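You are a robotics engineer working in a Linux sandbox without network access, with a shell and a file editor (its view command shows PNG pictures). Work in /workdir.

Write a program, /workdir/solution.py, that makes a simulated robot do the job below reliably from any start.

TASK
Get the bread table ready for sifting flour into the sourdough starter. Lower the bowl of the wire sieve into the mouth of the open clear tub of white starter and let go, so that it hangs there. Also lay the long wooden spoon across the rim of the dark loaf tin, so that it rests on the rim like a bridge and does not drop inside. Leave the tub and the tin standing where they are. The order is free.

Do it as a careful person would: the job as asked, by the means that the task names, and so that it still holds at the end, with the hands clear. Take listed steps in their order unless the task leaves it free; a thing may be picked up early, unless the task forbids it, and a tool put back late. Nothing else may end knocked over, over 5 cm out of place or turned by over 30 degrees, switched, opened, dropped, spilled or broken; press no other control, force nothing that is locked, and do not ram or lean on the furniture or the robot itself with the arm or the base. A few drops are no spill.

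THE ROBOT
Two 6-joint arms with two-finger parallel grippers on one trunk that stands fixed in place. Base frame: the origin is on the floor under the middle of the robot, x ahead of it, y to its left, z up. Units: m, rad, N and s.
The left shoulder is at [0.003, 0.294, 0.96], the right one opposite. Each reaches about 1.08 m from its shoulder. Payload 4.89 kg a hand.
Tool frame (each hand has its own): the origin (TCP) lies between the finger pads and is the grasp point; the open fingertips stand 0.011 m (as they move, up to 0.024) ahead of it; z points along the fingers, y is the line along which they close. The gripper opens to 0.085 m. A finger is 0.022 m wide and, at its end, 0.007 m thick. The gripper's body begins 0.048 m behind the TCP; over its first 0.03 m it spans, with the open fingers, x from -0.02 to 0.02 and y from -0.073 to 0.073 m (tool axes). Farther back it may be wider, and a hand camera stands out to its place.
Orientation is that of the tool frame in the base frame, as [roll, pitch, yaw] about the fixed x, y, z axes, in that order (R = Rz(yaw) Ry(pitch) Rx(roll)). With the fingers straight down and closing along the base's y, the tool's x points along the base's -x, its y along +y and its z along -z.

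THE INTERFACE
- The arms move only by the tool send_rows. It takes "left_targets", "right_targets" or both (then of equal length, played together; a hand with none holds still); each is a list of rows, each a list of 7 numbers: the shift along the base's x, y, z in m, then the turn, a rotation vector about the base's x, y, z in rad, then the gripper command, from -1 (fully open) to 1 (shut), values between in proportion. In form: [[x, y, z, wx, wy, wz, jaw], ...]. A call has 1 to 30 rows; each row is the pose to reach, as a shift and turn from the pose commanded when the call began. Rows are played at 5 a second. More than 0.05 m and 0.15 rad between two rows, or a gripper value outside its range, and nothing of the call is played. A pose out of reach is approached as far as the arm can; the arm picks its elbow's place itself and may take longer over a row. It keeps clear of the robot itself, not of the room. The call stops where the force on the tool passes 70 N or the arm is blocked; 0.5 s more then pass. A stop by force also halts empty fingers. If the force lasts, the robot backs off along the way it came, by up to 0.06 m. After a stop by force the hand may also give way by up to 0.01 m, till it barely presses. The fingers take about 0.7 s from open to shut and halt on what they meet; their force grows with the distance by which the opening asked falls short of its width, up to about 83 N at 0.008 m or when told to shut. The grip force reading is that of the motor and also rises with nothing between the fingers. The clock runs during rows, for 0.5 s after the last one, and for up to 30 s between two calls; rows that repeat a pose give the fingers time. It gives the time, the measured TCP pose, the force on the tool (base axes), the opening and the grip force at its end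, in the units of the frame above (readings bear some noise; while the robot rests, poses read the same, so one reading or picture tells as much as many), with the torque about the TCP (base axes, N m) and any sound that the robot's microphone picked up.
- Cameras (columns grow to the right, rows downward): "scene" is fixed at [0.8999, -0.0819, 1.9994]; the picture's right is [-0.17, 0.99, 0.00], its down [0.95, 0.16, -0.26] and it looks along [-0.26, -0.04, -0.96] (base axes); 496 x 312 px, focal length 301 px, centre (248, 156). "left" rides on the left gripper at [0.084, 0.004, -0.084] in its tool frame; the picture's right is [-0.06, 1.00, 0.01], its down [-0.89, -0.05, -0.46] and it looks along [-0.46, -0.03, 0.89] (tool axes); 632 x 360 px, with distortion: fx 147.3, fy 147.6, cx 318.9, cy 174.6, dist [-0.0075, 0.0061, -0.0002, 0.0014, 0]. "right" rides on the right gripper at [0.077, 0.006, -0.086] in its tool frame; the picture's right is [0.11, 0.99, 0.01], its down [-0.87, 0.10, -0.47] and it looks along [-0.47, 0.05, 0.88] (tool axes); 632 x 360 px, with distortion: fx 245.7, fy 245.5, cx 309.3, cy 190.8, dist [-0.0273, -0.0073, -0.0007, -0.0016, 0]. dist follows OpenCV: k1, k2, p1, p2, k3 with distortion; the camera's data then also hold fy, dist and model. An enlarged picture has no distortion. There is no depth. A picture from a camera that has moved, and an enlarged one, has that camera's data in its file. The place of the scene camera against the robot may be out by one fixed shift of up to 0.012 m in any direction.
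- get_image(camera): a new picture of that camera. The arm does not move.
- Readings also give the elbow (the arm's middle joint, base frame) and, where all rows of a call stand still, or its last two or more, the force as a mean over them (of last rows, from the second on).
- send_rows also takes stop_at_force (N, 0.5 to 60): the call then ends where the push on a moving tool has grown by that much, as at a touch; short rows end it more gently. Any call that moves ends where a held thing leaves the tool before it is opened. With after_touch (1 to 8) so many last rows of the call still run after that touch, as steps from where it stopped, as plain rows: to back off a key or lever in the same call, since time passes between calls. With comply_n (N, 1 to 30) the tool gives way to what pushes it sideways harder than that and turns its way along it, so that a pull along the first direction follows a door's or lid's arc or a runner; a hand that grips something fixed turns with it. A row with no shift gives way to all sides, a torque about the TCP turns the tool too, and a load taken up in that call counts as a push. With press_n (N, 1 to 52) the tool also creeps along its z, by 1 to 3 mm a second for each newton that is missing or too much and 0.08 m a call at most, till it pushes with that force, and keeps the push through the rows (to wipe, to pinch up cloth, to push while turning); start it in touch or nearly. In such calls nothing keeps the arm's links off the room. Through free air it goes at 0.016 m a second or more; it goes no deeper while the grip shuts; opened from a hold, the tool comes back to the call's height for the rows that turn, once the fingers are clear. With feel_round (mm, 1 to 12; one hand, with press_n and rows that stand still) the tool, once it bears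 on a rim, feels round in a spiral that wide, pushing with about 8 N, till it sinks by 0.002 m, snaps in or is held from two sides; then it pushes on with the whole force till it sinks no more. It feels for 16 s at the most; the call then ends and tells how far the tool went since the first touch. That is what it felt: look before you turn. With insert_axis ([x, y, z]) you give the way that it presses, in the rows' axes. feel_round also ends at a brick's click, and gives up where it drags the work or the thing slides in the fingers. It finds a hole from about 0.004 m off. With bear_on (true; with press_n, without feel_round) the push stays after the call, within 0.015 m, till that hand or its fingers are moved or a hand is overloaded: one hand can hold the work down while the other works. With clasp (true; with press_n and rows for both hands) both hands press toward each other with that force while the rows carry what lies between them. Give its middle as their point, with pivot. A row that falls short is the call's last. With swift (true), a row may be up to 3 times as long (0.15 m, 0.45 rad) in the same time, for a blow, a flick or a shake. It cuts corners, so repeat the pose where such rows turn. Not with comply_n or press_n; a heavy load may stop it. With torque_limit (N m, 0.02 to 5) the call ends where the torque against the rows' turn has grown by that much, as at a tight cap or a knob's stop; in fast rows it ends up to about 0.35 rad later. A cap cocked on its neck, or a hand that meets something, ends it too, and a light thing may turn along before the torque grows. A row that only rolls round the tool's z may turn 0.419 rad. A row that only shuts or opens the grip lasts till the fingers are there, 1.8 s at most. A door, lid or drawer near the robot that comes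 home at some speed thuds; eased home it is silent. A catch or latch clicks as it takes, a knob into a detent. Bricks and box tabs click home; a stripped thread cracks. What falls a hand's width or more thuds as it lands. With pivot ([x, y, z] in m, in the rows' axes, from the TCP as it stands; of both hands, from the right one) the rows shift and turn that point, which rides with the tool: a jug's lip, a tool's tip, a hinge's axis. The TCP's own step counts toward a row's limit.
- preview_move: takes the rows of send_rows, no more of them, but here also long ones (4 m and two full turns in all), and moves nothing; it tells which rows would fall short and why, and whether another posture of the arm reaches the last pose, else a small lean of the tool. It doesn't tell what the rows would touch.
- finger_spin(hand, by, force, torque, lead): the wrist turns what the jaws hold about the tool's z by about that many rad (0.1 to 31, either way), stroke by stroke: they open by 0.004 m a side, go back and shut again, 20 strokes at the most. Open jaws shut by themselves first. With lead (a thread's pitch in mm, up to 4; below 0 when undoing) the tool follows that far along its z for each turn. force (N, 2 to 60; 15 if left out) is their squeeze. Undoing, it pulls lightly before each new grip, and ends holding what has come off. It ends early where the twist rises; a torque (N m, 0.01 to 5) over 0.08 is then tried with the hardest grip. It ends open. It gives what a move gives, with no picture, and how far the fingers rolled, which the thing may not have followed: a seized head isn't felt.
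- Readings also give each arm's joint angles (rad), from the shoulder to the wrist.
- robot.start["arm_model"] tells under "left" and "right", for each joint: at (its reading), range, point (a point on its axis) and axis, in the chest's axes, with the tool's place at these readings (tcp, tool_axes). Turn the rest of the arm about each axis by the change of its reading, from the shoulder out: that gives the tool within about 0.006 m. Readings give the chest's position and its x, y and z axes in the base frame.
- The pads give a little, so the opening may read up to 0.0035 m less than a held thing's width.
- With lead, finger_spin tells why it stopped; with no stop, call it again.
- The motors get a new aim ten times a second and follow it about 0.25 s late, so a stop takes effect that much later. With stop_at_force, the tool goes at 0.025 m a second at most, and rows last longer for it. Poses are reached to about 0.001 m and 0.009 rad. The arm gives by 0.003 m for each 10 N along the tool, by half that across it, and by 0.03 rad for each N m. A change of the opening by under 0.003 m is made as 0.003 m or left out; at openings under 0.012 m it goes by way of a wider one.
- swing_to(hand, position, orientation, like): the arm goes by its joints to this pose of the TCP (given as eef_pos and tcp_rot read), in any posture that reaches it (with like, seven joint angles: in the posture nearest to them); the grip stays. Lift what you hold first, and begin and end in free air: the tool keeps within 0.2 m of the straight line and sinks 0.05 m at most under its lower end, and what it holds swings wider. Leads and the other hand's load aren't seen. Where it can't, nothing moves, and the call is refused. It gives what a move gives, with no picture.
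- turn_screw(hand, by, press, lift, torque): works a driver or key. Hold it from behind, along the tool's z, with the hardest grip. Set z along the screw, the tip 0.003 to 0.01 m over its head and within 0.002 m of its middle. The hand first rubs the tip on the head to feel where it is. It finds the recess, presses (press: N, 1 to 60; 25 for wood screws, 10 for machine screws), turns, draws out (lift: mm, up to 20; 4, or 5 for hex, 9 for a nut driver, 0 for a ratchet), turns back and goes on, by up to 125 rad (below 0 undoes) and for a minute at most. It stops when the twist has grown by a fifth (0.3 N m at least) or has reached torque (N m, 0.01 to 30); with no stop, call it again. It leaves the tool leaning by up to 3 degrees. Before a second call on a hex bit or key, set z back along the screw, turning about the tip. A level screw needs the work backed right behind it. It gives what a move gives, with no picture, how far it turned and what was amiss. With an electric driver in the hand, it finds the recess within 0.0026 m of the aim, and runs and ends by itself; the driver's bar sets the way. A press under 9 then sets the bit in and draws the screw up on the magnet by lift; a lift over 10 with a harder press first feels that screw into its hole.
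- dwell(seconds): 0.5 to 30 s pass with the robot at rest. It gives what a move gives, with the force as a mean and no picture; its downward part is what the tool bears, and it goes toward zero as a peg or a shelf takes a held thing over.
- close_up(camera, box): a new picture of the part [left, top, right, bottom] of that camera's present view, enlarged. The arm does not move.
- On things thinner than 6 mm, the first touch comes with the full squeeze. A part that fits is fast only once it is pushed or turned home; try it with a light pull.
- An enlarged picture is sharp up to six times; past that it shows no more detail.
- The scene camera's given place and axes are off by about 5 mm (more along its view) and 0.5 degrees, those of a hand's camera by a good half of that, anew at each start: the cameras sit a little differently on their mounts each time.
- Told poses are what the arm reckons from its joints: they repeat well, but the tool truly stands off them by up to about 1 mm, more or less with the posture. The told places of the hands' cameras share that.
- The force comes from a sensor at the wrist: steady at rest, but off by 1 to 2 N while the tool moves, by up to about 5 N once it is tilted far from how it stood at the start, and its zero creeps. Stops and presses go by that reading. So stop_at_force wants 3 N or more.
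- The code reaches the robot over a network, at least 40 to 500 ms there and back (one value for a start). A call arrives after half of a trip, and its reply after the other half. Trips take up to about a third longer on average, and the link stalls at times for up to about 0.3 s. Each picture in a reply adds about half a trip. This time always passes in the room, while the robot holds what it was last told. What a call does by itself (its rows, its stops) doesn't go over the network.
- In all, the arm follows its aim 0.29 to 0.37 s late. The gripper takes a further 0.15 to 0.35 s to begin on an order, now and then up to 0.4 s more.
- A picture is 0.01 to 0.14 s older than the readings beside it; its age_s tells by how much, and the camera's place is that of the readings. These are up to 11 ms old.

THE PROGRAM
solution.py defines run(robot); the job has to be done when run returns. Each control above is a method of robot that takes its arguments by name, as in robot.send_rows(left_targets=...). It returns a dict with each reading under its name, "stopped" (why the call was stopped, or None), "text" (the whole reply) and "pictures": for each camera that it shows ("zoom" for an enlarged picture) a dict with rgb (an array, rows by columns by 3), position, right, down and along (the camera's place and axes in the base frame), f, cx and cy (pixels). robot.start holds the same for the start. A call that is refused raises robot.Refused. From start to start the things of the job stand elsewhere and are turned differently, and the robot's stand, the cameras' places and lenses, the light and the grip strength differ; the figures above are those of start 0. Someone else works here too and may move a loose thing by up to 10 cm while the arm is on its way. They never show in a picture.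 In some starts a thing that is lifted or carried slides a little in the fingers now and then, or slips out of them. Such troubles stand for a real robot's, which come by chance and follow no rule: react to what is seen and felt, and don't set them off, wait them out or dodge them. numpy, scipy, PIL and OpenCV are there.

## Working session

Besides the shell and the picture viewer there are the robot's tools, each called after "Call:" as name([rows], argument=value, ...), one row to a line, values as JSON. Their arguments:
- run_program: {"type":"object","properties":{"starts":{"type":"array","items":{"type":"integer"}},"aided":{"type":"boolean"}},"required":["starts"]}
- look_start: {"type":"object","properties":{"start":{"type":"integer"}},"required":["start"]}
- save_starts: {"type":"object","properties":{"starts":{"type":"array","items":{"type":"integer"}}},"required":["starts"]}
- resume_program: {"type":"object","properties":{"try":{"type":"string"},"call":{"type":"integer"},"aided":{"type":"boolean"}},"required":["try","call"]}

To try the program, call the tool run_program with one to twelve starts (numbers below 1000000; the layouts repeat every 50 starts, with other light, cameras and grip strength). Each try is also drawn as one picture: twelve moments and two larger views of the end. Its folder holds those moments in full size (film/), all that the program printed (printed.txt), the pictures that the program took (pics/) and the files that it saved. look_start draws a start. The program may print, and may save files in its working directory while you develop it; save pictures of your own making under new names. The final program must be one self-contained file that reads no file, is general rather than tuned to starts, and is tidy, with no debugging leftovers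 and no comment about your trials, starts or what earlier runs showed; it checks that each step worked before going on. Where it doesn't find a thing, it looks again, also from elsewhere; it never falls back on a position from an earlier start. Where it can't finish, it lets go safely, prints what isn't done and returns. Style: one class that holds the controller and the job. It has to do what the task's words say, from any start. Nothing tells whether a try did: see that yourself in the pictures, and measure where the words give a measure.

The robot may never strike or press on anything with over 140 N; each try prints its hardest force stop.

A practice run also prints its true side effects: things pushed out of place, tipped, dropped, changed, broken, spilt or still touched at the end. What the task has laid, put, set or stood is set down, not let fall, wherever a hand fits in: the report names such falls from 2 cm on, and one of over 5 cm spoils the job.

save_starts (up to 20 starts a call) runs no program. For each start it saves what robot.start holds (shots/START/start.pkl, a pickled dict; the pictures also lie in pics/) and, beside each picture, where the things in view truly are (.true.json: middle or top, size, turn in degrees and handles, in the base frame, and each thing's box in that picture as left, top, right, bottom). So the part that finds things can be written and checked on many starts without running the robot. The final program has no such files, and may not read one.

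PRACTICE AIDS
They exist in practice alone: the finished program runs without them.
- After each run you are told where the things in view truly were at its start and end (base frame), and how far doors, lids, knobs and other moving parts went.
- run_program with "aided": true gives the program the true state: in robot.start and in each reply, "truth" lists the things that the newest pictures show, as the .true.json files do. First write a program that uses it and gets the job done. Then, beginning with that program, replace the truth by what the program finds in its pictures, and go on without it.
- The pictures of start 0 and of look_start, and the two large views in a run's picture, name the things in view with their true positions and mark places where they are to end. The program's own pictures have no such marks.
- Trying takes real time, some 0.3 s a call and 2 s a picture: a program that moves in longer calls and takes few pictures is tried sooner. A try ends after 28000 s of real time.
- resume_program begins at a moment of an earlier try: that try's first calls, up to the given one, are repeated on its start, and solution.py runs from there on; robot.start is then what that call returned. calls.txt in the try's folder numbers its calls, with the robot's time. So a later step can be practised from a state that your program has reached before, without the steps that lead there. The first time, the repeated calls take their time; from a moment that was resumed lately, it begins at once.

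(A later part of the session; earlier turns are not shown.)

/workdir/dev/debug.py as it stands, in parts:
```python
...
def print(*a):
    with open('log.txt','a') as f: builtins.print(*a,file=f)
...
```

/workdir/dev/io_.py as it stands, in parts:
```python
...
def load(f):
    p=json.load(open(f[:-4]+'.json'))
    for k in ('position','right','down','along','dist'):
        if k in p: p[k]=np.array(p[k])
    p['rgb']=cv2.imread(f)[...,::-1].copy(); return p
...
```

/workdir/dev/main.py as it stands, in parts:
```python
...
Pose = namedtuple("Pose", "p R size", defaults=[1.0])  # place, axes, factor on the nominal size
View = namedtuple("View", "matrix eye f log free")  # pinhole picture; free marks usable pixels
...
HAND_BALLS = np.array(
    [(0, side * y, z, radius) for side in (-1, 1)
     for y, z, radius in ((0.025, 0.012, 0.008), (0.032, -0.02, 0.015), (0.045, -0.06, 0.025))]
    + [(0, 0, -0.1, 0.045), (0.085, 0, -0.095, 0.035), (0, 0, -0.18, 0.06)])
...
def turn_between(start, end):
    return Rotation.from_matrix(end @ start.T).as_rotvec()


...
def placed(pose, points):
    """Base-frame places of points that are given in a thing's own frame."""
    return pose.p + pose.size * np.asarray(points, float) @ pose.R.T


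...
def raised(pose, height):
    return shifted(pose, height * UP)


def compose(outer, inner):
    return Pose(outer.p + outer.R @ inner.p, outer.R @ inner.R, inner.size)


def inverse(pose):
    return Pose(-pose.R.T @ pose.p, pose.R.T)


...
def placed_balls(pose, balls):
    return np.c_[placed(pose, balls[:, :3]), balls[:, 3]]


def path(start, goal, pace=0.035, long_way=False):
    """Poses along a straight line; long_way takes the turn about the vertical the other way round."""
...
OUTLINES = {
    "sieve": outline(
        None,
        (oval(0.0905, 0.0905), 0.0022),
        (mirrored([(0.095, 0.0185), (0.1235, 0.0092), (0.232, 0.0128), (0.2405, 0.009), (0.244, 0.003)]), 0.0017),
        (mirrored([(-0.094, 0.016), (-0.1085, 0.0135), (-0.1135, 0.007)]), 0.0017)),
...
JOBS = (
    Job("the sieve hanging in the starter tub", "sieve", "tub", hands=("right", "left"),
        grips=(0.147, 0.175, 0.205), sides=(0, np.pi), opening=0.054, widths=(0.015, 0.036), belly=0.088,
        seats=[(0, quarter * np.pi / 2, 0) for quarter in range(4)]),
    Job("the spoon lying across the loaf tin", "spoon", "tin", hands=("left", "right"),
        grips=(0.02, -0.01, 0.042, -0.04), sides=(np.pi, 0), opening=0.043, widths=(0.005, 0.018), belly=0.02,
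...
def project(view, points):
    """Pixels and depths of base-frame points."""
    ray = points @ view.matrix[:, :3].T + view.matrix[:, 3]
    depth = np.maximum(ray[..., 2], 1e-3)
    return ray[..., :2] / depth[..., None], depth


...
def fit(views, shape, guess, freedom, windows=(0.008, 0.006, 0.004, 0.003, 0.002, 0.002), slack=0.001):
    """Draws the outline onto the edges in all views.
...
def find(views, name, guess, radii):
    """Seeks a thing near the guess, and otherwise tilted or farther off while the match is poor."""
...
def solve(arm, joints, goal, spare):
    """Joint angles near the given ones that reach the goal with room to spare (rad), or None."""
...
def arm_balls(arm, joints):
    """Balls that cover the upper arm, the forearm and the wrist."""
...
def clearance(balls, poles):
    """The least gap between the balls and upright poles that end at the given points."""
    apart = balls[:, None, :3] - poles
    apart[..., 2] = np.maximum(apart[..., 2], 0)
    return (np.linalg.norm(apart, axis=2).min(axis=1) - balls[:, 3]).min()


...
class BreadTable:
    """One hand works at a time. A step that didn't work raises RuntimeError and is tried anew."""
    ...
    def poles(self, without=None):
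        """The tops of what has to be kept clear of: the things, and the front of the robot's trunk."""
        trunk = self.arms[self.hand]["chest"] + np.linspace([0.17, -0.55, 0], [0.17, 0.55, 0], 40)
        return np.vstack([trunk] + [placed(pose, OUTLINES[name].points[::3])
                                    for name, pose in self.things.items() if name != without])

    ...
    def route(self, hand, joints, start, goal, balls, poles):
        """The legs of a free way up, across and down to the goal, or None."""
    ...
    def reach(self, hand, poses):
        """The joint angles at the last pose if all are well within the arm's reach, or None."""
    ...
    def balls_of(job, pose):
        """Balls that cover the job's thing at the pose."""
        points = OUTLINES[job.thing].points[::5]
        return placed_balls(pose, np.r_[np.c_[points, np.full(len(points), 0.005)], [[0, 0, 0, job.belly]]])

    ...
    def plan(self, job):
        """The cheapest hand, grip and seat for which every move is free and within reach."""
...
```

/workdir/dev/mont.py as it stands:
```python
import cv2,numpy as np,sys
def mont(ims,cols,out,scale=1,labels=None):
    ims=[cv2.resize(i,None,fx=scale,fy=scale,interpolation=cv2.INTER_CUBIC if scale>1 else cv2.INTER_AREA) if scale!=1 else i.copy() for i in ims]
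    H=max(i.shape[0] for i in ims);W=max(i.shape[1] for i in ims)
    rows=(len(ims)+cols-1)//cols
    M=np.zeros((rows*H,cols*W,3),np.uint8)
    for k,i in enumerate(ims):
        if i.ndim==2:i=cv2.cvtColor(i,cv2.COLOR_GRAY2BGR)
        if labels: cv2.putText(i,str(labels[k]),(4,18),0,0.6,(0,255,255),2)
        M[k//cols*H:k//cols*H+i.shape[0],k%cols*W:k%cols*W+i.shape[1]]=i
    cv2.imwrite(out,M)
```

Call:
run_program(starts=[50,51,52,53,54,55,56,57,58,59,60,61], aided=true)

```text
start 50: the program ran to its end; ended at 118 s after 81 calls; force stops 0; side effects: none; picture: runs/012_start50/film.png
truly, at the start (base frame, m): sieve middle [0.663, 0.066, 0.937], turned 45.0 degrees; starter tub middle [0.68, -0.305, 0.989], turned -17.0 degrees; wooden spoon middle [0.44, 0.116, 0.896], turned -154.0 degrees; loaf tin middle [0.882, -0.012, 0.923], turned 45.0 degrees
truly, at the end (base frame, m): sieve middle [0.744, -0.324, 1.065], turned -17.0 degrees; starter tub middle [0.68, -0.305, 0.989], turned -17.0 degrees; wooden spoon middle [0.892, -0.019, 0.964], turned -45.0 degrees; loaf tin middle [0.882, -0.012, 0.923], turned 45.0 degrees
truly, parts that move: can opener crank turns from 0 (shut) to 360 (open) degrees: 0 at the start, 0 to 0 on the way, 0 at the end; can opener post slides from 0 (shut) to 207 (open) mm: -0 at the start, -0 to -0 on the way, -0 at the end
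Done: the sieve hanging in the starter tub. | Done: the spoon lying across the loaf tin. | END calls 81 clock 117.3 cpu 9 |

start 51: the program ran to its end; ended at 141 s after 83 calls; force stops 0; side effects: none; picture: runs/012_start51/film.png
truly, at the start (base frame, m): sieve middle [0.525, -0.066, 0.961], turned -141.0 degrees; starter tub middle [0.623, -0.342, 1.015], turned 130.0 degrees; wooden spoon middle [0.426, 0.073, 0.92], turned -141.0 degrees; loaf tin middle [0.781, -0.077, 0.95], turned -141.0 degrees
truly, at the end (base frame, m): sieve middle [0.573, -0.389, 1.094], turned -140.0 degrees; starter tub middle [0.623, -0.342, 1.015], turned 130.0 degrees; wooden spoon middle [0.777, -0.068, 0.996], turned 129.0 degrees; loaf tin middle [0.781, -0.077, 0.95], turned -141.0 degrees; red tub lid middle [0.981, -0.244, 0.92], turned 129.0 degrees; dusted sourdough loaf middle [1.006, 0.146, 0.96]; golden sourdough loaf middle [0.823, 0.311, 0.96]; pale sourdough loaf middle [1.146, -0.064, 0.963]; lid middle [0.841, -0.467, 1.018], turned -111.0 degrees; honey jar middle [0.841, -0.467, 0.967], turned -111.0 degrees
truly, parts that move: can opener crank turns from 0 (shut) to 360 (open) degrees: 0 at the start, 0 to 0 on the way, 0 at the end; can opener post slides from 0 (shut) to 213 (open) mm: -0 at the start, -0 to -0 on the way, -0 at the end
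Setback: the left hand finds no free way | Setback: the left hand finds no free way | Setback: the left hand finds no free way | Setback: the left hand finds no free way | Setback: the left hand finds no free way | Setback: the left hand finds no free way | Stopped: the left hand finds no free way | Done: the sieve hanging in the starter tub. | NOT done: the spoon lying across the loaf tin. | END calls 83 clock 141.3 cpu 16 |

start 52: the program ran to its end; ended at 142 s after 82 calls; force stops 0; side effects: none; picture: runs/012_start52/film.png
truly, at the start (base frame, m): sieve middle [0.591, 0.005, 0.951], turned -135.0 degrees; starter tub middle [0.705, -0.293, 1.004], turned 54.0 degrees; wooden spoon middle [0.495, 0.218, 0.912], turned 50.0 degrees; loaf tin middle [0.841, 0.018, 0.942], turned -135.0 degrees
truly, at the end (base frame, m): sieve middle [0.668, -0.352, 1.081], turned -125.0 degrees; starter tub middle [0.705, -0.293, 1.004], turned 54.0 degrees; wooden spoon middle [0.838, 0.014, 0.988], turned 134.0 degrees; loaf tin middle [0.841, 0.018, 0.942], turned -135.0 degrees
truly, parts that move: can opener crank turns from 0 (shut) to 360 (open) degrees: 0 at the start, 0 to 0 on the way, 0 at the end; can opener post slides from 0 (shut) to 208 (open) mm: -0 at the start, -0 to -0 on the way, -0 at the end
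Done: the sieve hanging in the starter tub. | Done: the spoon lying across the loaf tin. | END calls 82 clock 141.1 cpu 8 |

start 53: the program ran to its end; ended at 122 s after 80 calls; force stops 0; side effects: none; picture: runs/012_start53/film.png
truly, at the start (base frame, m): sieve middle [0.52, -0.086, 0.948], turned -141.0 degrees; starter tub middle [0.616, -0.361, 1.002], turned 130.0 degrees; wooden spoon middle [0.465, 0.038, 0.907], turned 38.0 degrees; loaf tin middle [0.775, -0.099, 0.934], turned -141.0 degrees
truly, at the end (base frame, m): sieve middle [0.56, -0.405, 1.08], turned -140.0 degrees; starter tub middle [0.616, -0.361, 1.002], turned 130.0 degrees; wooden spoon middle [0.773, -0.097, 0.974], turned 128.0 degrees; loaf tin middle [0.774, -0.099, 0.934], turned -141.0 degrees
truly, parts that move: can opener crank turns from 0 (shut) to 360 (open) degrees: 0 at the start, 0 to 0 on the way, 0 at the end; can opener post slides from 0 (shut) to 211 (open) mm: -0 at the start, -0 to -0 on the way, -0 at the end
Done: the sieve hanging in the starter tub. | Done: the spoon lying across the loaf tin. | END calls 80 clock 122.1 cpu 10 |

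start 54: the program ran to its end; ended at 140 s after 76 calls; force stops 0; side effects: none; picture: runs/012_start54/film.png
truly, at the start (base frame, m): sieve middle [0.591, -0.05, 0.868], turned -135.0 degrees; starter tub middle [0.693, -0.282, 0.917], turned 172.0 degrees; wooden spoon middle [0.447, 0.058, 0.831], turned -123.0 degrees; loaf tin middle [0.823, -0.038, 0.856], turned -135.0 degrees
truly, at the end (base frame, m): sieve middle [0.688, -0.345, 0.988], turned -97.0 degrees; starter tub middle [0.693, -0.282, 0.917], turned 172.0 degrees; wooden spoon middle [0.819, -0.039, 0.894], turned 135.0 degrees; loaf tin middle [0.823, -0.038, 0.856], turned -135.0 degrees
truly, parts that move: can opener crank turns from 0 (shut) to 360 (open) degrees: 0 at the start, 0 to 0 on the way, 0 at the end; can opener post slides from 0 (shut) to 192 (open) mm: -0 at the start, -0 to -0 on the way, -0 at the end
Done: the sieve hanging in the starter tub. | Done: the spoon lying across the loaf tin. | END calls 76 clock 138.9 cpu 10 |

start 55: the program ran to its end; ended at 151 s after 101 calls; force stops 0; side effects: none; picture: runs/012_start55/film.png
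truly, at the start (base frame, m): sieve middle [0.497, 0.028, 0.946], turned -134.0 degrees; starter tub middle [0.618, -0.198, 1.0], turned -123.0 degrees; wooden spoon middle [0.517, 0.269, 0.905], turned 47.0 degrees; loaf tin middle [0.749, 0.048, 0.933], turned -134.0 degrees
truly, at the end (base frame, m): sieve middle [0.558, -0.164, 1.077], turned 147.0 degrees; starter tub middle [0.618, -0.198, 1.0], turned -123.0 degrees; wooden spoon middle [0.749, 0.05, 0.975], turned 136.0 degrees; loaf tin middle [0.749, 0.048, 0.933], turned -134.0 degrees
truly, parts that move: can opener crank turns from 0 (shut) to 360 (open) degrees: 0 at the start, 0 to 0 on the way, 0 at the end
Done: the sieve hanging in the starter tub. | Done: the spoon lying across the loaf tin. | END calls 101 clock 151.1 cpu 8 |

start 56: the program ran to its end; ended at 171 s after 82 calls; force stops 0; side effects: none; picture: runs/012_start56/film.png
truly, at the start (base frame, m): sieve middle [0.637, 0.002, 0.854], turned 176.0 degrees; starter tub middle [0.5, -0.209, 0.902], turned -168.0 degrees; wooden spoon middle [0.744, 0.204, 0.818], turned 177.0 degrees; loaf tin middle [0.796, -0.161, 0.843], turned 176.0 degrees; can opener crank middle [0.373, -0.476, 0.939], turned to 0.0 degrees (shut 0.0, open 360.0)
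truly, at the end (base frame, m): sieve middle [0.482, -0.147, 0.972], turned 102.0 degrees; starter tub middle [0.5, -0.209, 0.902], turned -168.0 degrees; wooden spoon middle [0.794, -0.169, 0.881], turned -94.0 degrees; loaf tin middle [0.796, -0.161, 0.843], turned 176.0 degrees; can opener crank middle [0.373, -0.476, 0.939], turned to 0.0 degrees (shut 0.0, open 360.0)
truly, parts that move: can opener crank turns from 0 (shut) to 360 (open) degrees: 0 at the start, 0 to 0 on the way, 0 at the end; can opener post slides from 0 (shut) to 189 (open) mm: -0 at the start, -0 to -0 on the way, -0 at the end
Done: the sieve hanging in the starter tub. | Done: the spoon lying across the loaf tin. | END calls 82 clock 168.9 cpu 9 |

start 57: the program ran to its end; ended at 109 s after 73 calls; force stops 0; side effects: none; picture: runs/012_start57/film.png
truly, at the start (base frame, m): sieve middle [0.48, -0.069, 0.948], turned -141.0 degrees; starter tub middle [0.578, -0.343, 1.002], turned 130.0 degrees; wooden spoon middle [0.402, 0.064, 0.907], turned 43.0 degrees; loaf tin middle [0.82, -0.046, 0.935], turned 41.0 degrees
truly, at the end (base frame, m): sieve middle [0.523, -0.388, 1.08], turned -140.0 degrees; starter tub middle [0.578, -0.343, 1.002], turned 130.0 degrees; wooden spoon middle [0.812, -0.039, 0.978], turned 131.0 degrees; loaf tin middle [0.82, -0.046, 0.935], turned 41.0 degrees; lid middle [0.692, 0.2, 0.999], turned 20.0 degrees; dusted sourdough loaf middle [0.968, 0.151, 0.947]; honey jar middle [0.692, 0.2, 0.951], turned 20.0 degrees; red tub lid middle [0.944, -0.237, 0.908], turned 129.0 degrees; pale sourdough loaf middle [1.108, -0.058, 0.95]; golden sourdough loaf middle [0.786, 0.314, 0.947]
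truly, parts that move: can opener crank turns from 0 (shut) to 360 (open) degrees: 0 at the start, 0 to 0 on the way, 0 at the end; can opener post slides from 0 (shut) to 211 (open) mm: -0 at the start, -0 to -0 on the way, -0 at the end
Setback: the left hand finds no free way | Setback: the left hand finds no free way | Setback: the left hand finds no free way | Setback: the left hand finds no free way | Setback: the left hand finds no free way | Setback: the left hand finds no free way | Stopped: the left hand finds no free way | Done: the sieve hanging in the starter tub. | NOT done: the spoon lying across the loaf tin. | END calls 73 clock 109.2 cpu 19 |

start 58: the program ran to its end; ended at 258 s after 132 calls; force stops 0; side effects: none; picture: runs/012_start58/film.png
truly, at the start (base frame, m): sieve middle [0.552, -0.01, 0.968], turned -134.0 degrees; starter tub middle [0.615, -0.239, 1.022], turned -132.0 degrees; wooden spoon middle [0.485, 0.214, 0.927], turned 24.0 degrees; loaf tin middle [0.808, 0.007, 0.954], turned -134.0 degrees
truly, at the end (base frame, m): sieve middle [0.563, -0.195, 1.101], turned 138.0 degrees; starter tub middle [0.617, -0.241, 1.022], turned -132.0 degrees; wooden spoon middle [0.8, 0.012, 0.996], turned 136.0 degrees; loaf tin middle [0.808, 0.007, 0.954], turned -134.0 degrees
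truly, parts that move: can opener crank turns from 0 (shut) to 360 (open) degrees: 0 at the start, 0 to 0 on the way, 0 at the end
Setback: the left hand finds no free way | Setback: the left hand finds no free way | Done: the sieve hanging in the starter tub. | Done: the spoon lying across the loaf tin. | END calls 132 clock 256.7 cpu 14 |

start 59: the program ran to its end; ended at 111 s after 78 calls; force stops 0; side effects: none; picture: runs/012_start59/film.png
truly, at the start (base frame, m): sieve middle [0.491, 0.088, 0.947], turned -129.0 degrees; starter tub middle [0.628, -0.129, 1.0], turned 120.0 degrees; wooden spoon middle [0.377, 0.189, 0.907], turned -131.0 degrees; loaf tin middle [0.74, 0.13, 0.935], turned -129.0 degrees
truly, at the end (base frame, m): sieve middle [0.565, -0.162, 1.077], turned -151.0 degrees; starter tub middle [0.628, -0.129, 1.0], turned 120.0 degrees; wooden spoon middle [0.741, 0.131, 0.979], turned 141.0 degrees; loaf tin middle [0.74, 0.13, 0.935], turned -129.0 degrees
truly, parts that move: can opener post slides from 0 (shut) to 209 (open) mm: -0 at the start, -0 to -0 on the way, -0 at the end
Done: the sieve hanging in the starter tub. | Done: the spoon lying across the loaf tin. | END calls 78 clock 110.3 cpu 8 |

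start 60: the program ran to its end; ended at 116 s after 78 calls; force stops 0; side effects: none; picture: runs/012_start60/film.png
truly, at the start (base frame, m): sieve middle [0.537, 0.069, 0.923], turned -131.0 degrees; starter tub middle [0.708, -0.214, 0.975], turned 164.0 degrees; wooden spoon middle [0.418, 0.182, 0.884], turned -132.0 degrees; loaf tin middle [0.782, 0.099, 0.911], turned -131.0 degrees
truly, at the end (base frame, m): sieve middle [0.641, -0.194, 1.051], turned 164.0 degrees; starter tub middle [0.707, -0.214, 0.975], turned 164.0 degrees; wooden spoon middle [0.783, 0.104, 0.952], turned 139.0 degrees; loaf tin middle [0.783, 0.099, 0.911], turned -131.0 degrees
truly, parts that move: can opener crank turns from 0 (shut) to 360 (open) degrees: 0 at the start, 0 to 0 on the way, 0 at the end; can opener post slides from 0 (shut) to 205 (open) mm: -0 at the start, -0 to -0 on the way, -0 at the end
Done: the sieve hanging in the starter tub. | Done: the spoon lying across the loaf tin. | END calls 78 clock 115.3 cpu 8 |

start 61: the program ran to its end; ended at 132 s after 83 calls; force stops 0; side effects: none; picture: runs/012_start61/film.png
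truly, at the start (base frame, m): sieve middle [0.586, -0.007, 0.963], turned -139.0 degrees; starter tub middle [0.658, -0.242, 1.017], turned 136.0 degrees; wooden spoon middle [0.462, 0.131, 0.922], turned 23.0 degrees; loaf tin middle [0.861, -0.044, 0.949], turned 46.0 degrees
truly, at the end (base frame, m): sieve middle [0.614, -0.295, 1.096], turned -134.0 degrees; starter tub middle [0.658, -0.242, 1.017], turned 136.0 degrees; wooden spoon middle [0.855, -0.042, 0.99], turned 135.0 degrees; loaf tin middle [0.861, -0.044, 0.949], turned 46.0 degrees
truly, parts that move: can opener crank turns from 0 (shut) to 360 (open) degrees: 0 at the start, 0 to 0 on the way, 0 at the end; can opener post slides from 0 (shut) to 213 (open) mm: -0 at the start, -0 to -0 on the way, -0 at the end
Done: the sieve hanging in the starter tub. | Done: the spoon lying across the loaf tin. | END calls 83 clock 131.3 cpu 11 |
```

```bash
cd /workdir && for s in 51 57; do echo == $s; sed -n '/plan left/,$p' runs/012_start$s/log.txt | cut -c1-130| head -14; done; echo == 58; cut -c1-130 runs/012_start58/log.txt; grep -h "plan " runs/012*/log.txt
```

```text
== 51
[54] plan left along[0.02] side[3.142] lean[0.2] seat[ 0.    -1.571] (1s)
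[58] grip 0.043 -> 0.0432 0.1 (0s)
[59] glance left spoon share 1.00 p [0.432 0.072 0.917] rpy [   0    1 -141] size 1.12 ERR [ 6 -1 -2] 1% (0s)
[61] feel True short 16 (0s)
[63] glance left spoon share 1.00 p [0.432 0.072 0.918] rpy [   0    1 -141] size 1.12 ERR [ 6 -1 -1] 1% (0s)
[64] grip 0 -> 0.0125 84.0 (0s)
[68] glance left tin share 0.88 p [ 0.778 -0.081  0.992] rpy [   0    0 -141] size 1.11 ERR [-3 -4  3] -0% (0s)
[69] glance left spoon share 1.00 p [ 0.774 -0.074  1.085] rpy [  0  11 129] size 1.12 ERR [-2 -3 19] 1% (0s)
[71] feel True short 63 (0s)
[73] feel True short 62 (0s)
[75] feel True short 60 (0s)
[77] feel True short 59 (0s)
[79] feel True short 58 (0s)
[81] feel True short 57 (0s)
== 57
[52] plan left along[0.02] side[3.142] lean[0.2] seat[ 0.    -1.571] (1s)
[56] grip 0.043 -> 0.0432 0.0 (0s)
[57] glance left spoon share 1.00 p [0.4   0.062 0.905] rpy [ 0  1 43] size 1.04 ERR [-2 -2 -1] -0% (0s)
[59] feel True short 16 (0s)
[61] glance left spoon share 1.00 p [0.4   0.062 0.906] rpy [ 0  1 44] size 1.04 ERR [-2 -2  0] -0% (0s)
[62] grip 0 -> 0.0116 30.4 (0s)
[66] glance left tin share 0.85 p [ 0.821 -0.046  0.973] rpy [   0    0 -139] size 1.04 ERR [1 0 1] -1% (0s)
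[67] glance left spoon share 0.98 p [ 0.816 -0.042  1.069] rpy [  0  11 130] size 1.04 ERR [-2  1 21] -0% (0s)
[69] feel True short 60 (0s)
[71] feel True short 47 (0s)
[72] grip 0.043 -> 0.0432 0.1 (0s)
Setback: the left hand finds no free way
Setback: the left hand finds no free way
Setback: the left hand finds no free way
== 58
[9] survey table 0.930 err 11 sieve 6 tub 3 spoon 12 tin 12 (4s)
[13] measure right tub share 0.83 p [ 0.619 -0.244  1.124] rpy [ 0  0 48] size 1.03 ERR [ 4 -5 -2] 0% (1s)
[17] measure right sieve share 0.93 p [0.604 0.035 1.002] rpy [  -2    6 -134] size 1.04 ERR [ 6 -2 -4] 0% (0s)
[17] plan right along[0.147] side[0] lean[0] seat[0.    1.571] (0s)
[21] grip 0.054 -> 0.0542 0.0 (0s)
[22] glance right sieve share 0.95 p [0.594 0.038 0.999] rpy [   0    6 -134] size 1.04 ERR [-4  0 -8] 0% (0s)
[24] feel False short -0 (0s)
[25] glance right sieve share 0.96 p [0.594 0.037 1.003] rpy [  -1    7 -134] size 1.04 ERR [-4  0 -4] 0% (0s)
[26] grip 0 -> 0.0273 33.5 (0s)
[31] glance right tub share 0.69 p [ 0.615 -0.234  1.122] rpy [ 0  0 48] size 1.03 ERR [ 0  5 -4] 0% (0s)
[32] glance scene tub share 0.68 p [ 0.611 -0.237  1.127] rpy [ 0  0 48] size 1.03 ERR [-4  2  1] 0% (0s)
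[33] glance right sieve share 1.00 p [ 0.62  -0.242  1.27 ] rpy [  0   2 137] size 1.04 ERR [ 3  2 16] 0% (0s)
[36] feel True short 48 (0s)
[38] feel True short 61 (0s)
[40] feel True short 22 (0s)
[41] grip 0.054 -> 0.0542 0.1 (0s)
[47] measure right sieve share 0.97 p [ 0.619 -0.245  1.128] rpy [  0   0 138] size 1.03 ERR [ 7 -6 11] -0% (0s)
[53] measure left tin share 1.00 p [0.803 0.007 0.988] rpy [   0    0 -134] size 1.01 ERR [-5  0 -1] -0% (0s)
[58] measure left spoon share 1.00 p [0.488 0.211 0.926] rpy [ 0  0 24] size 1.01 ERR [ 3 -3  0] 0% (0s)
[58] plan left along[0.02] side[3.142] lean[-0.2] seat[0.    1.571] (1s)
[62] grip 0.043 -> 0.0427 0.2 (0s)
[63] glance left spoon share 1.00 p [0.479 0.211 0.924] rpy [ 0  0 24] size 1.01 ERR [-6 -3 -2] 0% (0s)
[65] feel True short 16 (0s)
[67] glance left spoon share 1.00 p [0.479 0.211 0.924] rpy [ 0  0 24] size 1.01 ERR [-6 -3 -2] 0% (0s)
[68] grip 0 -> 0.0112 33.3 (0s)
[69] grip 0 -> 0.0112 33.6 (0s)
[73] feel True short 36 (0s)
[74] grip 0.043 -> 0.0427 0.0 (0s)
Setback: the left hand finds no free way
[81] measure left spoon share 1.00 p [0.488 0.21  0.925] rpy [ 0  0 24] size 1.02 ERR [ 4 -3 -1] 1% (0s)
[81] plan left along[0.042] side[3.142] lean[0] seat[ 0.    -1.571] (1s)
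[85] grip 0.043 -> 0.0427 0.1 (0s)
[86] glance left spoon share 1.00 p [0.478 0.21  0.925] rpy [ 0  1 24] size 1.02 ERR [-6 -3 -1] 1% (0s)
[88] feel True short 15 (0s)
[90] glance left spoon share 1.00 p [0.478 0.21  0.926] rpy [ 0  1 24] size 1.02 ERR [-6 -3  0] 1% (0s)
[91] grip 0 -> 0.0112 33.6 (0s)
[92] grip 0 -> 0.0112 34.0 (0s)
[97] feel True short 34 (0s)
[98] grip 0.043 -> 0.0437 0.1 (0s)
Setback: the left hand finds no free way
[105] measure left spoon share 0.99 p [0.489 0.21  0.924] rpy [ 0  0 23] size 1.02 ERR [ 4 -2 -2] 1% (0s)
[105] plan left along[0.02] side[3.142] lean[0.2] seat[ 0.    -1.571] (1s)
[109] grip 0.043 -> 0.0427 0.0 (0s)
[110] glance left spoon share 1.00 p [0.479 0.21  0.926] rpy [ 0  1 24] size 1.02 ERR [-6 -2  0] 1% (0s)
[112] feel True short 15 (0s)
[114] glance left spoon share 1.00 p [0.479 0.21  0.926] rpy [ 0  1 24] size 1.02 ERR [-6 -2  0] 1% (0s)
[115] grip 0 -> 0.0112 33.9 (0s)
[119] glance left tin share 0.85 p [0.812 0.004 0.991] rpy [   0    0 -134] size 1.01 ERR [ 4 -3  2] -0% (0s)
[120] glance left spoon share 0.95 p [0.803 0.006 1.066] rpy [  0   1 136] size 1.02 ERR [ 4 -5  2] 1% (0s)
[122] feel True short 32 (0s)
[123] grip 0.043 -> 0.043 0.0 (0s)
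[129] measure left spoon share 0.83 p [0.796 0.017 0.997] rpy [  0   1 135] size 0.93 ERR [-4  5  2] -8% (2s)
[131] glance scene sieve share 0.94 p [ 0.611 -0.239  1.129] rpy [  1   1 139] size 1.03 ERR [-2  0 12] -0% (0s)
[132] glance scene spoon share 0.83 p [0.787 0.022 1.006] rpy [  0   1 136] size 0.93 ERR [-13  10  11] -8% (0s)
Done: the sieve hanging in the starter tub.
Done: the spoon lying across the loaf tin.
END calls 132 clock 256.7 cpu 14
[17] plan right along[0.147] side[0] lean[0.4] seat[0.    3.142] (1s)
[52] plan left along[-0.04] side[3.142] lean[-0.6] seat[0.    1.571] (0s)
[17] plan right along[0.147] side[0] lean[-0.4] seat[0.    4.712] (0s)
[54] plan left along[0.02] side[3.142] lean[0.2] seat[ 0.    -1.571] (1s)
[17] plan right along[0.147] side[0] lean[0] seat[0.    3.142] (0s)
[54] plan left along[0.02] side[3.142] lean[0.2] seat[ 0.    -1.571] (1s)
[17] plan right along[0.147] side[0] lean[0] seat[0.    1.571] (0s)
[52] plan left along[0.02] side[3.142] lean[0.2] seat[ 0.    -1.571] (1s)
[17] plan right along[0.147] side[0] lean[0] seat[0.    4.712] (0s)
[49] plan left along[0.042] side[3.142] lean[0] seat[ 0.    -1.571] (0s)
[17] plan right along[0.175] side[3.142] lean[0] seat[0.    1.571] (0s)
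[51] plan left along[0.02] side[3.142] lean[0] seat[ 0.    -1.571] (0s)
[74] plan left along[0.02] side[3.142] lean[0] seat[ 0.    -1.571] (0s)
[17] plan right along[0.147] side[0] lean[0] seat[0.    4.712] (0s)
[54] plan left along[0.02] side[3.142] lean[-0.6] seat[ 0.    -1.571] (1s)
[17] plan right along[0.175] side[3.142] lean[0] seat[0.    1.571] (0s)
[52] plan left along[0.02] side[3.142] lean[0.2] seat[ 0.    -1.571] (1s)
[17] plan right along[0.147] side[0] lean[0] seat[0.    1.571] (0s)
[58] plan left along[0.02] side[3.142] lean[-0.2] seat[0.    1.571] (1s)
[81] plan left along[0.042] side[3.142] lean[0] seat[ 0.    -1.571] (1s)
[105] plan left along[0.02] side[3.142] lean[0.2] seat[ 0.    -1.571] (1s)
[17] plan right along[0.147] side[3.142] lean[-0.4] seat[0.    1.571] (0s)
[51] plan left along[0.042] side[3.142] lean[0.2] seat[ 0.    -1.571] (0s)
[17] plan right along[0.147] side[3.142] lean[0] seat[0. 0.] (0s)
[51] plan left along[0.042] side[3.142] lean[0] seat[ 0.    -1.571] (0s)
[17] plan right along[0.147] side[3.142] lean[0] seat[0.    4.712] (0s)
[54] plan left along[0.02] side[3.142] lean[0.4] seat[ 0.    -1.571] (1s)
```

```bash
cd /workdir && cat > dev/replay.py <<'E'
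import sys,pickle,glob,importlib; sys.path.insert(0,'dev')
import numpy as np, cv2
import main
from main import *
from mont import mont
cv2.setNumThreads(1); np.set_printoptions(linewidth=200,suppress=True)
def lf(f):
    V,name,g,radii,T=pickle.load(open(f,'rb'))
    V=[View(*v) for v in V]; V=[v._replace(log=np.log(v.log.astype(np.float32)+15)) for v in V]
    return V,name,Pose(*g),radii,T and Pose(*T)
def ov(v,name,*poses):
    im=np.clip(np.exp(v.log)-15,0,255).astype(np.uint8)[...,::-1].copy(); im[v.free==0,1]=90
    for pose,c in zip(poses,[(255,0,0),(0,255,255),(0,0,255)]):
        for u in project(v,placed(pose,OUTLINES[name].points))[0]:
            if np.abs(u).max()<5000: cv2.circle(im,(int(round(u[0])),int(round(u[1]))),1,c,-1)
    return im
def lp(f):
    d,j=pickle.load(open(f,'rb')); b=BreadTable.__new__(BreadTable); b.__dict__.update(d)
    for k,c in (('things',Pose),('first_tools',Pose),('first_views',View)): setattr(b,k,{n:c(*p) for n,p in d[k].items()})
    return b,JOBS[j]
def rel(a,b): return np.r_[1000*a.R.T@(b.p-a.p),np.degrees(a.R.T@turn_between(a.R,b.R))].round().astype(int)
E
export OMP_NUM_THREADS=1; python3 - <<'E'
import sys; sys.path.insert(0,'dev')
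from replay import *
ims=[]
for f in ('012_start51/find069','012_start57/find067','012_start58/find129'):
    V,n,g,r,T=lf('runs/'+f+'.pkl'); m=find(V,n,g,r)
    for roll in (0,.2):
        m0=fit(V,OUTLINES[n],g,[.02,.02,.02,roll,.1,.1,0]); print(f,roll,round(m0.share,2),rel(g,m0.pose),round(m.share,2),rel(g,m.pose))
    ims+=[ov(V[0],n,g),ov(V[0],n,m.pose)]
mont(ims,2,'dev/m1.png',1)
E
```

```text
012_start51/find069 0 0.72 [0 5 1 0 0 0] 1.0 [ 3  4 21  0 11  0]
012_start51/find069 0.2 0.72 [0 5 1 0 0 0] 1.0 [ 3  4 21  0 11  0]
012_start57/find067 0 0.86 [0 0 0 0 0 0] 0.98 [ 4  0 20  0 11  0]
012_start57/find067 0.2 0.87 [0 0 0 0 0 0] 0.98 [ 4  0 20  0 11  0]
012_start58/find129 0 0.84 [-1 -3  1  0  1  0] 0.83 [12 -3  3  0  1 -1]
012_start58/find129 0.2 0.97 [-1 -3  2 16  1  0] 0.83 [12 -3  3  0  1 -1]
```

View /workdir/dev/m1.png

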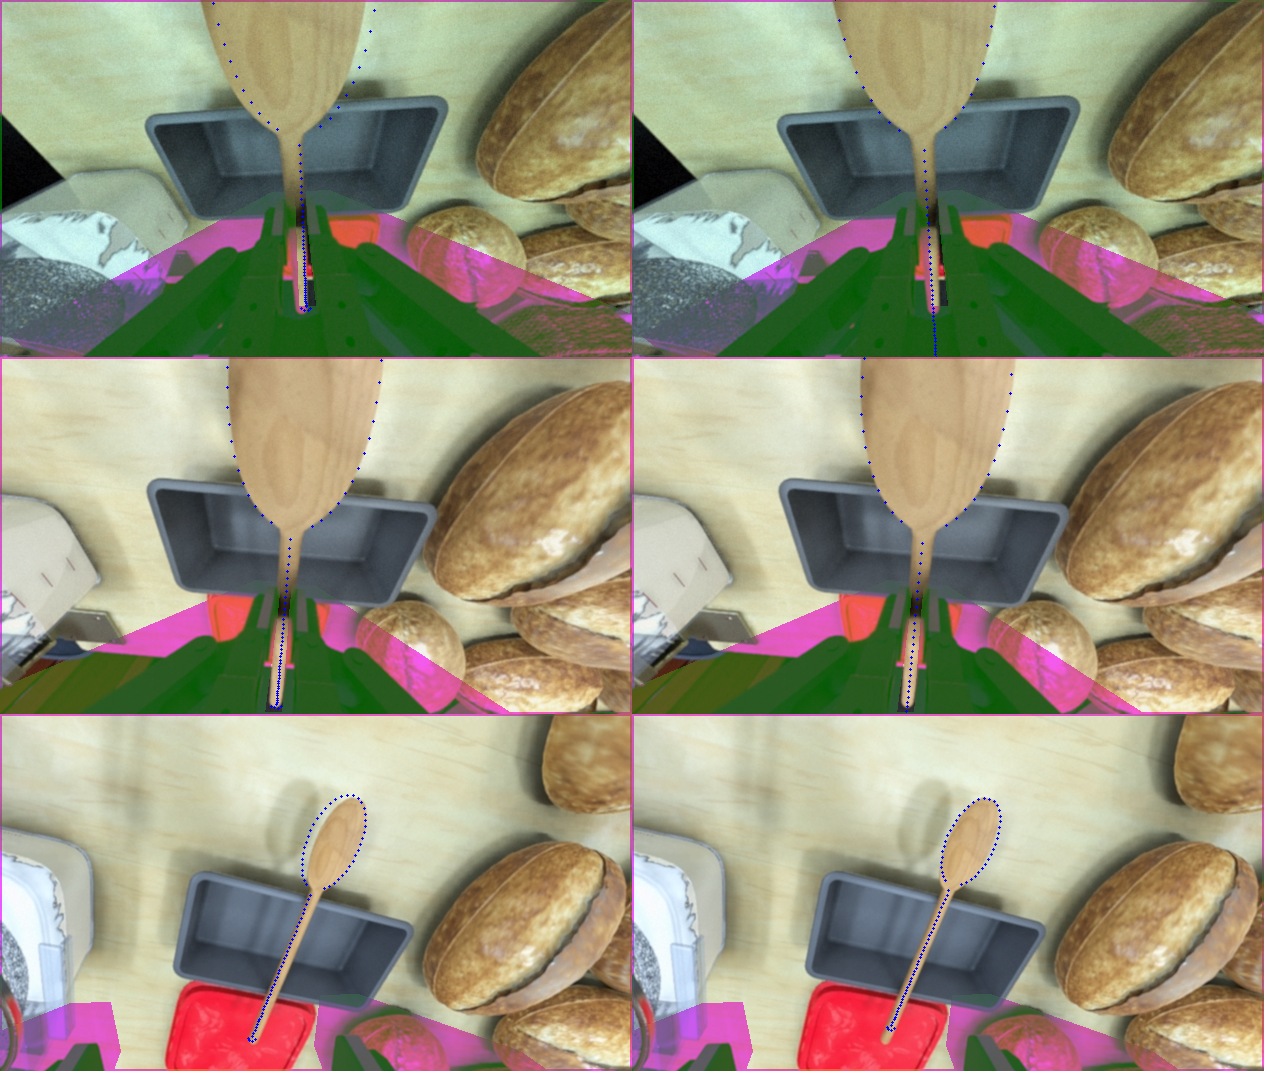

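```bash
cd /workdir && export OMP_NUM_THREADS=1; python3 - <<'E'
import sys; sys.path.insert(0,'dev')
from replay import *
def verbose(self, hand, joints, poses, balls, poles, gap):
    arm=self.arms[hand]
    for i,pose in enumerate(poses):
        q=solve(arm,joints,pose,.12)
        if q is None: print('  ik',i,len(poses),pose.p.round(2),joints.round(2)); return None
        joints=q; B=np.r_[placed_balls(pose, balls), arm_balls(arm, joints)]
        if clearance(B,poles)<gap:
            k=np.argmin([clearance(b[None],poles) for b in B]); print('  gap',i,len(poses),k,len(balls),B[k].round(2)); return None
    return joints
b,job=lp('runs/012_start58/plan058.pkl'); hand,grip,seat,made=b.plan(job)
th=b.things.pop('spoon'); grasp=raised(compose(th,grip),.019); hold=compose(inverse(grasp),th)
BreadTable.rehearse=verbose
print(b.route(hand,b.reach(hand,[grasp]),grasp,raised(compose(seat,inverse(hold)),.07),np.r_[HAND_BALLS,b.balls_of(job,hold)],b.poles()) is None, b.things['sieve'].p)
ims=[]
for f in sorted(glob.glob('runs/012*/plan017.pkl')):
    b,job=lp(f); im=cv2.imread(glob.glob(f[:-11]+'pics/0*_scene.png')[-1] if 0 else sorted(glob.glob(f[:-11]+'pics/0*_scene.png'))[-1]); im[...,1:]=im[...,1:]*(1-b.clutter[...,None]); ims.append(im)
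mont(ims,4,'dev/m1.png',.7,list(range(50,62)))
E
```

```text
  ik 4 11 [0.65 0.12 1.24] [ 0.27  0.21  0.    1.15  1.55  1.62 -2.89]
  ik 19 40 [0.66 0.11 1.24] [ 0.28  0.72  0.    0.27  0.79  1.58 -0.03]
  ik 3 10 [0.51 0.22 1.24] [ 0.17 -0.13  0.    1.5   1.56  1.61 -2.92]
  ik 8 11 [0.76 0.03 1.24] [0.29 0.62 0.   0.54 1.34 1.48 2.67]
  ik 8 11 [0.76 0.03 1.24] [ 0.37  0.72  0.    0.36  1.22  1.71 -2.37]
  ik 8 11 [0.76 0.03 1.24] [ 0.37  0.72  0.    0.36  1.22  1.71 -2.37]
  ik 4 11 [0.65 0.12 1.19] [ 0.27  0.19  0.    1.3   1.68  1.62 -2.89]
  ik 30 40 [0.75 0.04 1.19] [0.26 0.87 0.   0.17 1.   1.38 1.35]
  ik 3 10 [0.51 0.22 1.19] [ 0.17 -0.15  0.    1.64  1.69  1.61 -2.92]
  ik 10 11 [ 0.82 -0.01  1.19] [0.32 0.91 0.   0.16 1.25 1.48 2.7 ]
  ik 9 11 [0.79 0.01 1.19] [ 0.38  0.79  0.    0.38  1.3   1.71 -2.36]
  ik 9 11 [0.79 0.01 1.19] [ 0.38  0.79  0.    0.38  1.3   1.71 -2.36]
  ik 4 11 [0.65 0.12 1.14] [ 0.27  0.19  0.    1.43  1.81  1.62 -2.89]
  ik 39 40 [ 0.82 -0.01  1.14] [0.33 0.95 0.   0.22 1.34 1.46 2.57]
  ik 3 10 [0.51 0.22 1.14] [ 0.17 -0.15  0.    1.77  1.82  1.61 -2.92]
  ik 10 11 [ 0.82 -0.01  1.14] [0.32 0.78 0.   0.54 1.5  1.48 2.7 ]
  ik 10 11 [ 0.82 -0.01  1.14] [ 0.39  0.88  0.    0.33  1.35  1.71 -2.35]
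  ik 10 11 [ 0.82 -0.01  1.14] [ 0.39  0.88  0.    0.33  1.35  1.71 -2.35]
True [ 0.61933365 -0.24526354  1.12819838]
```

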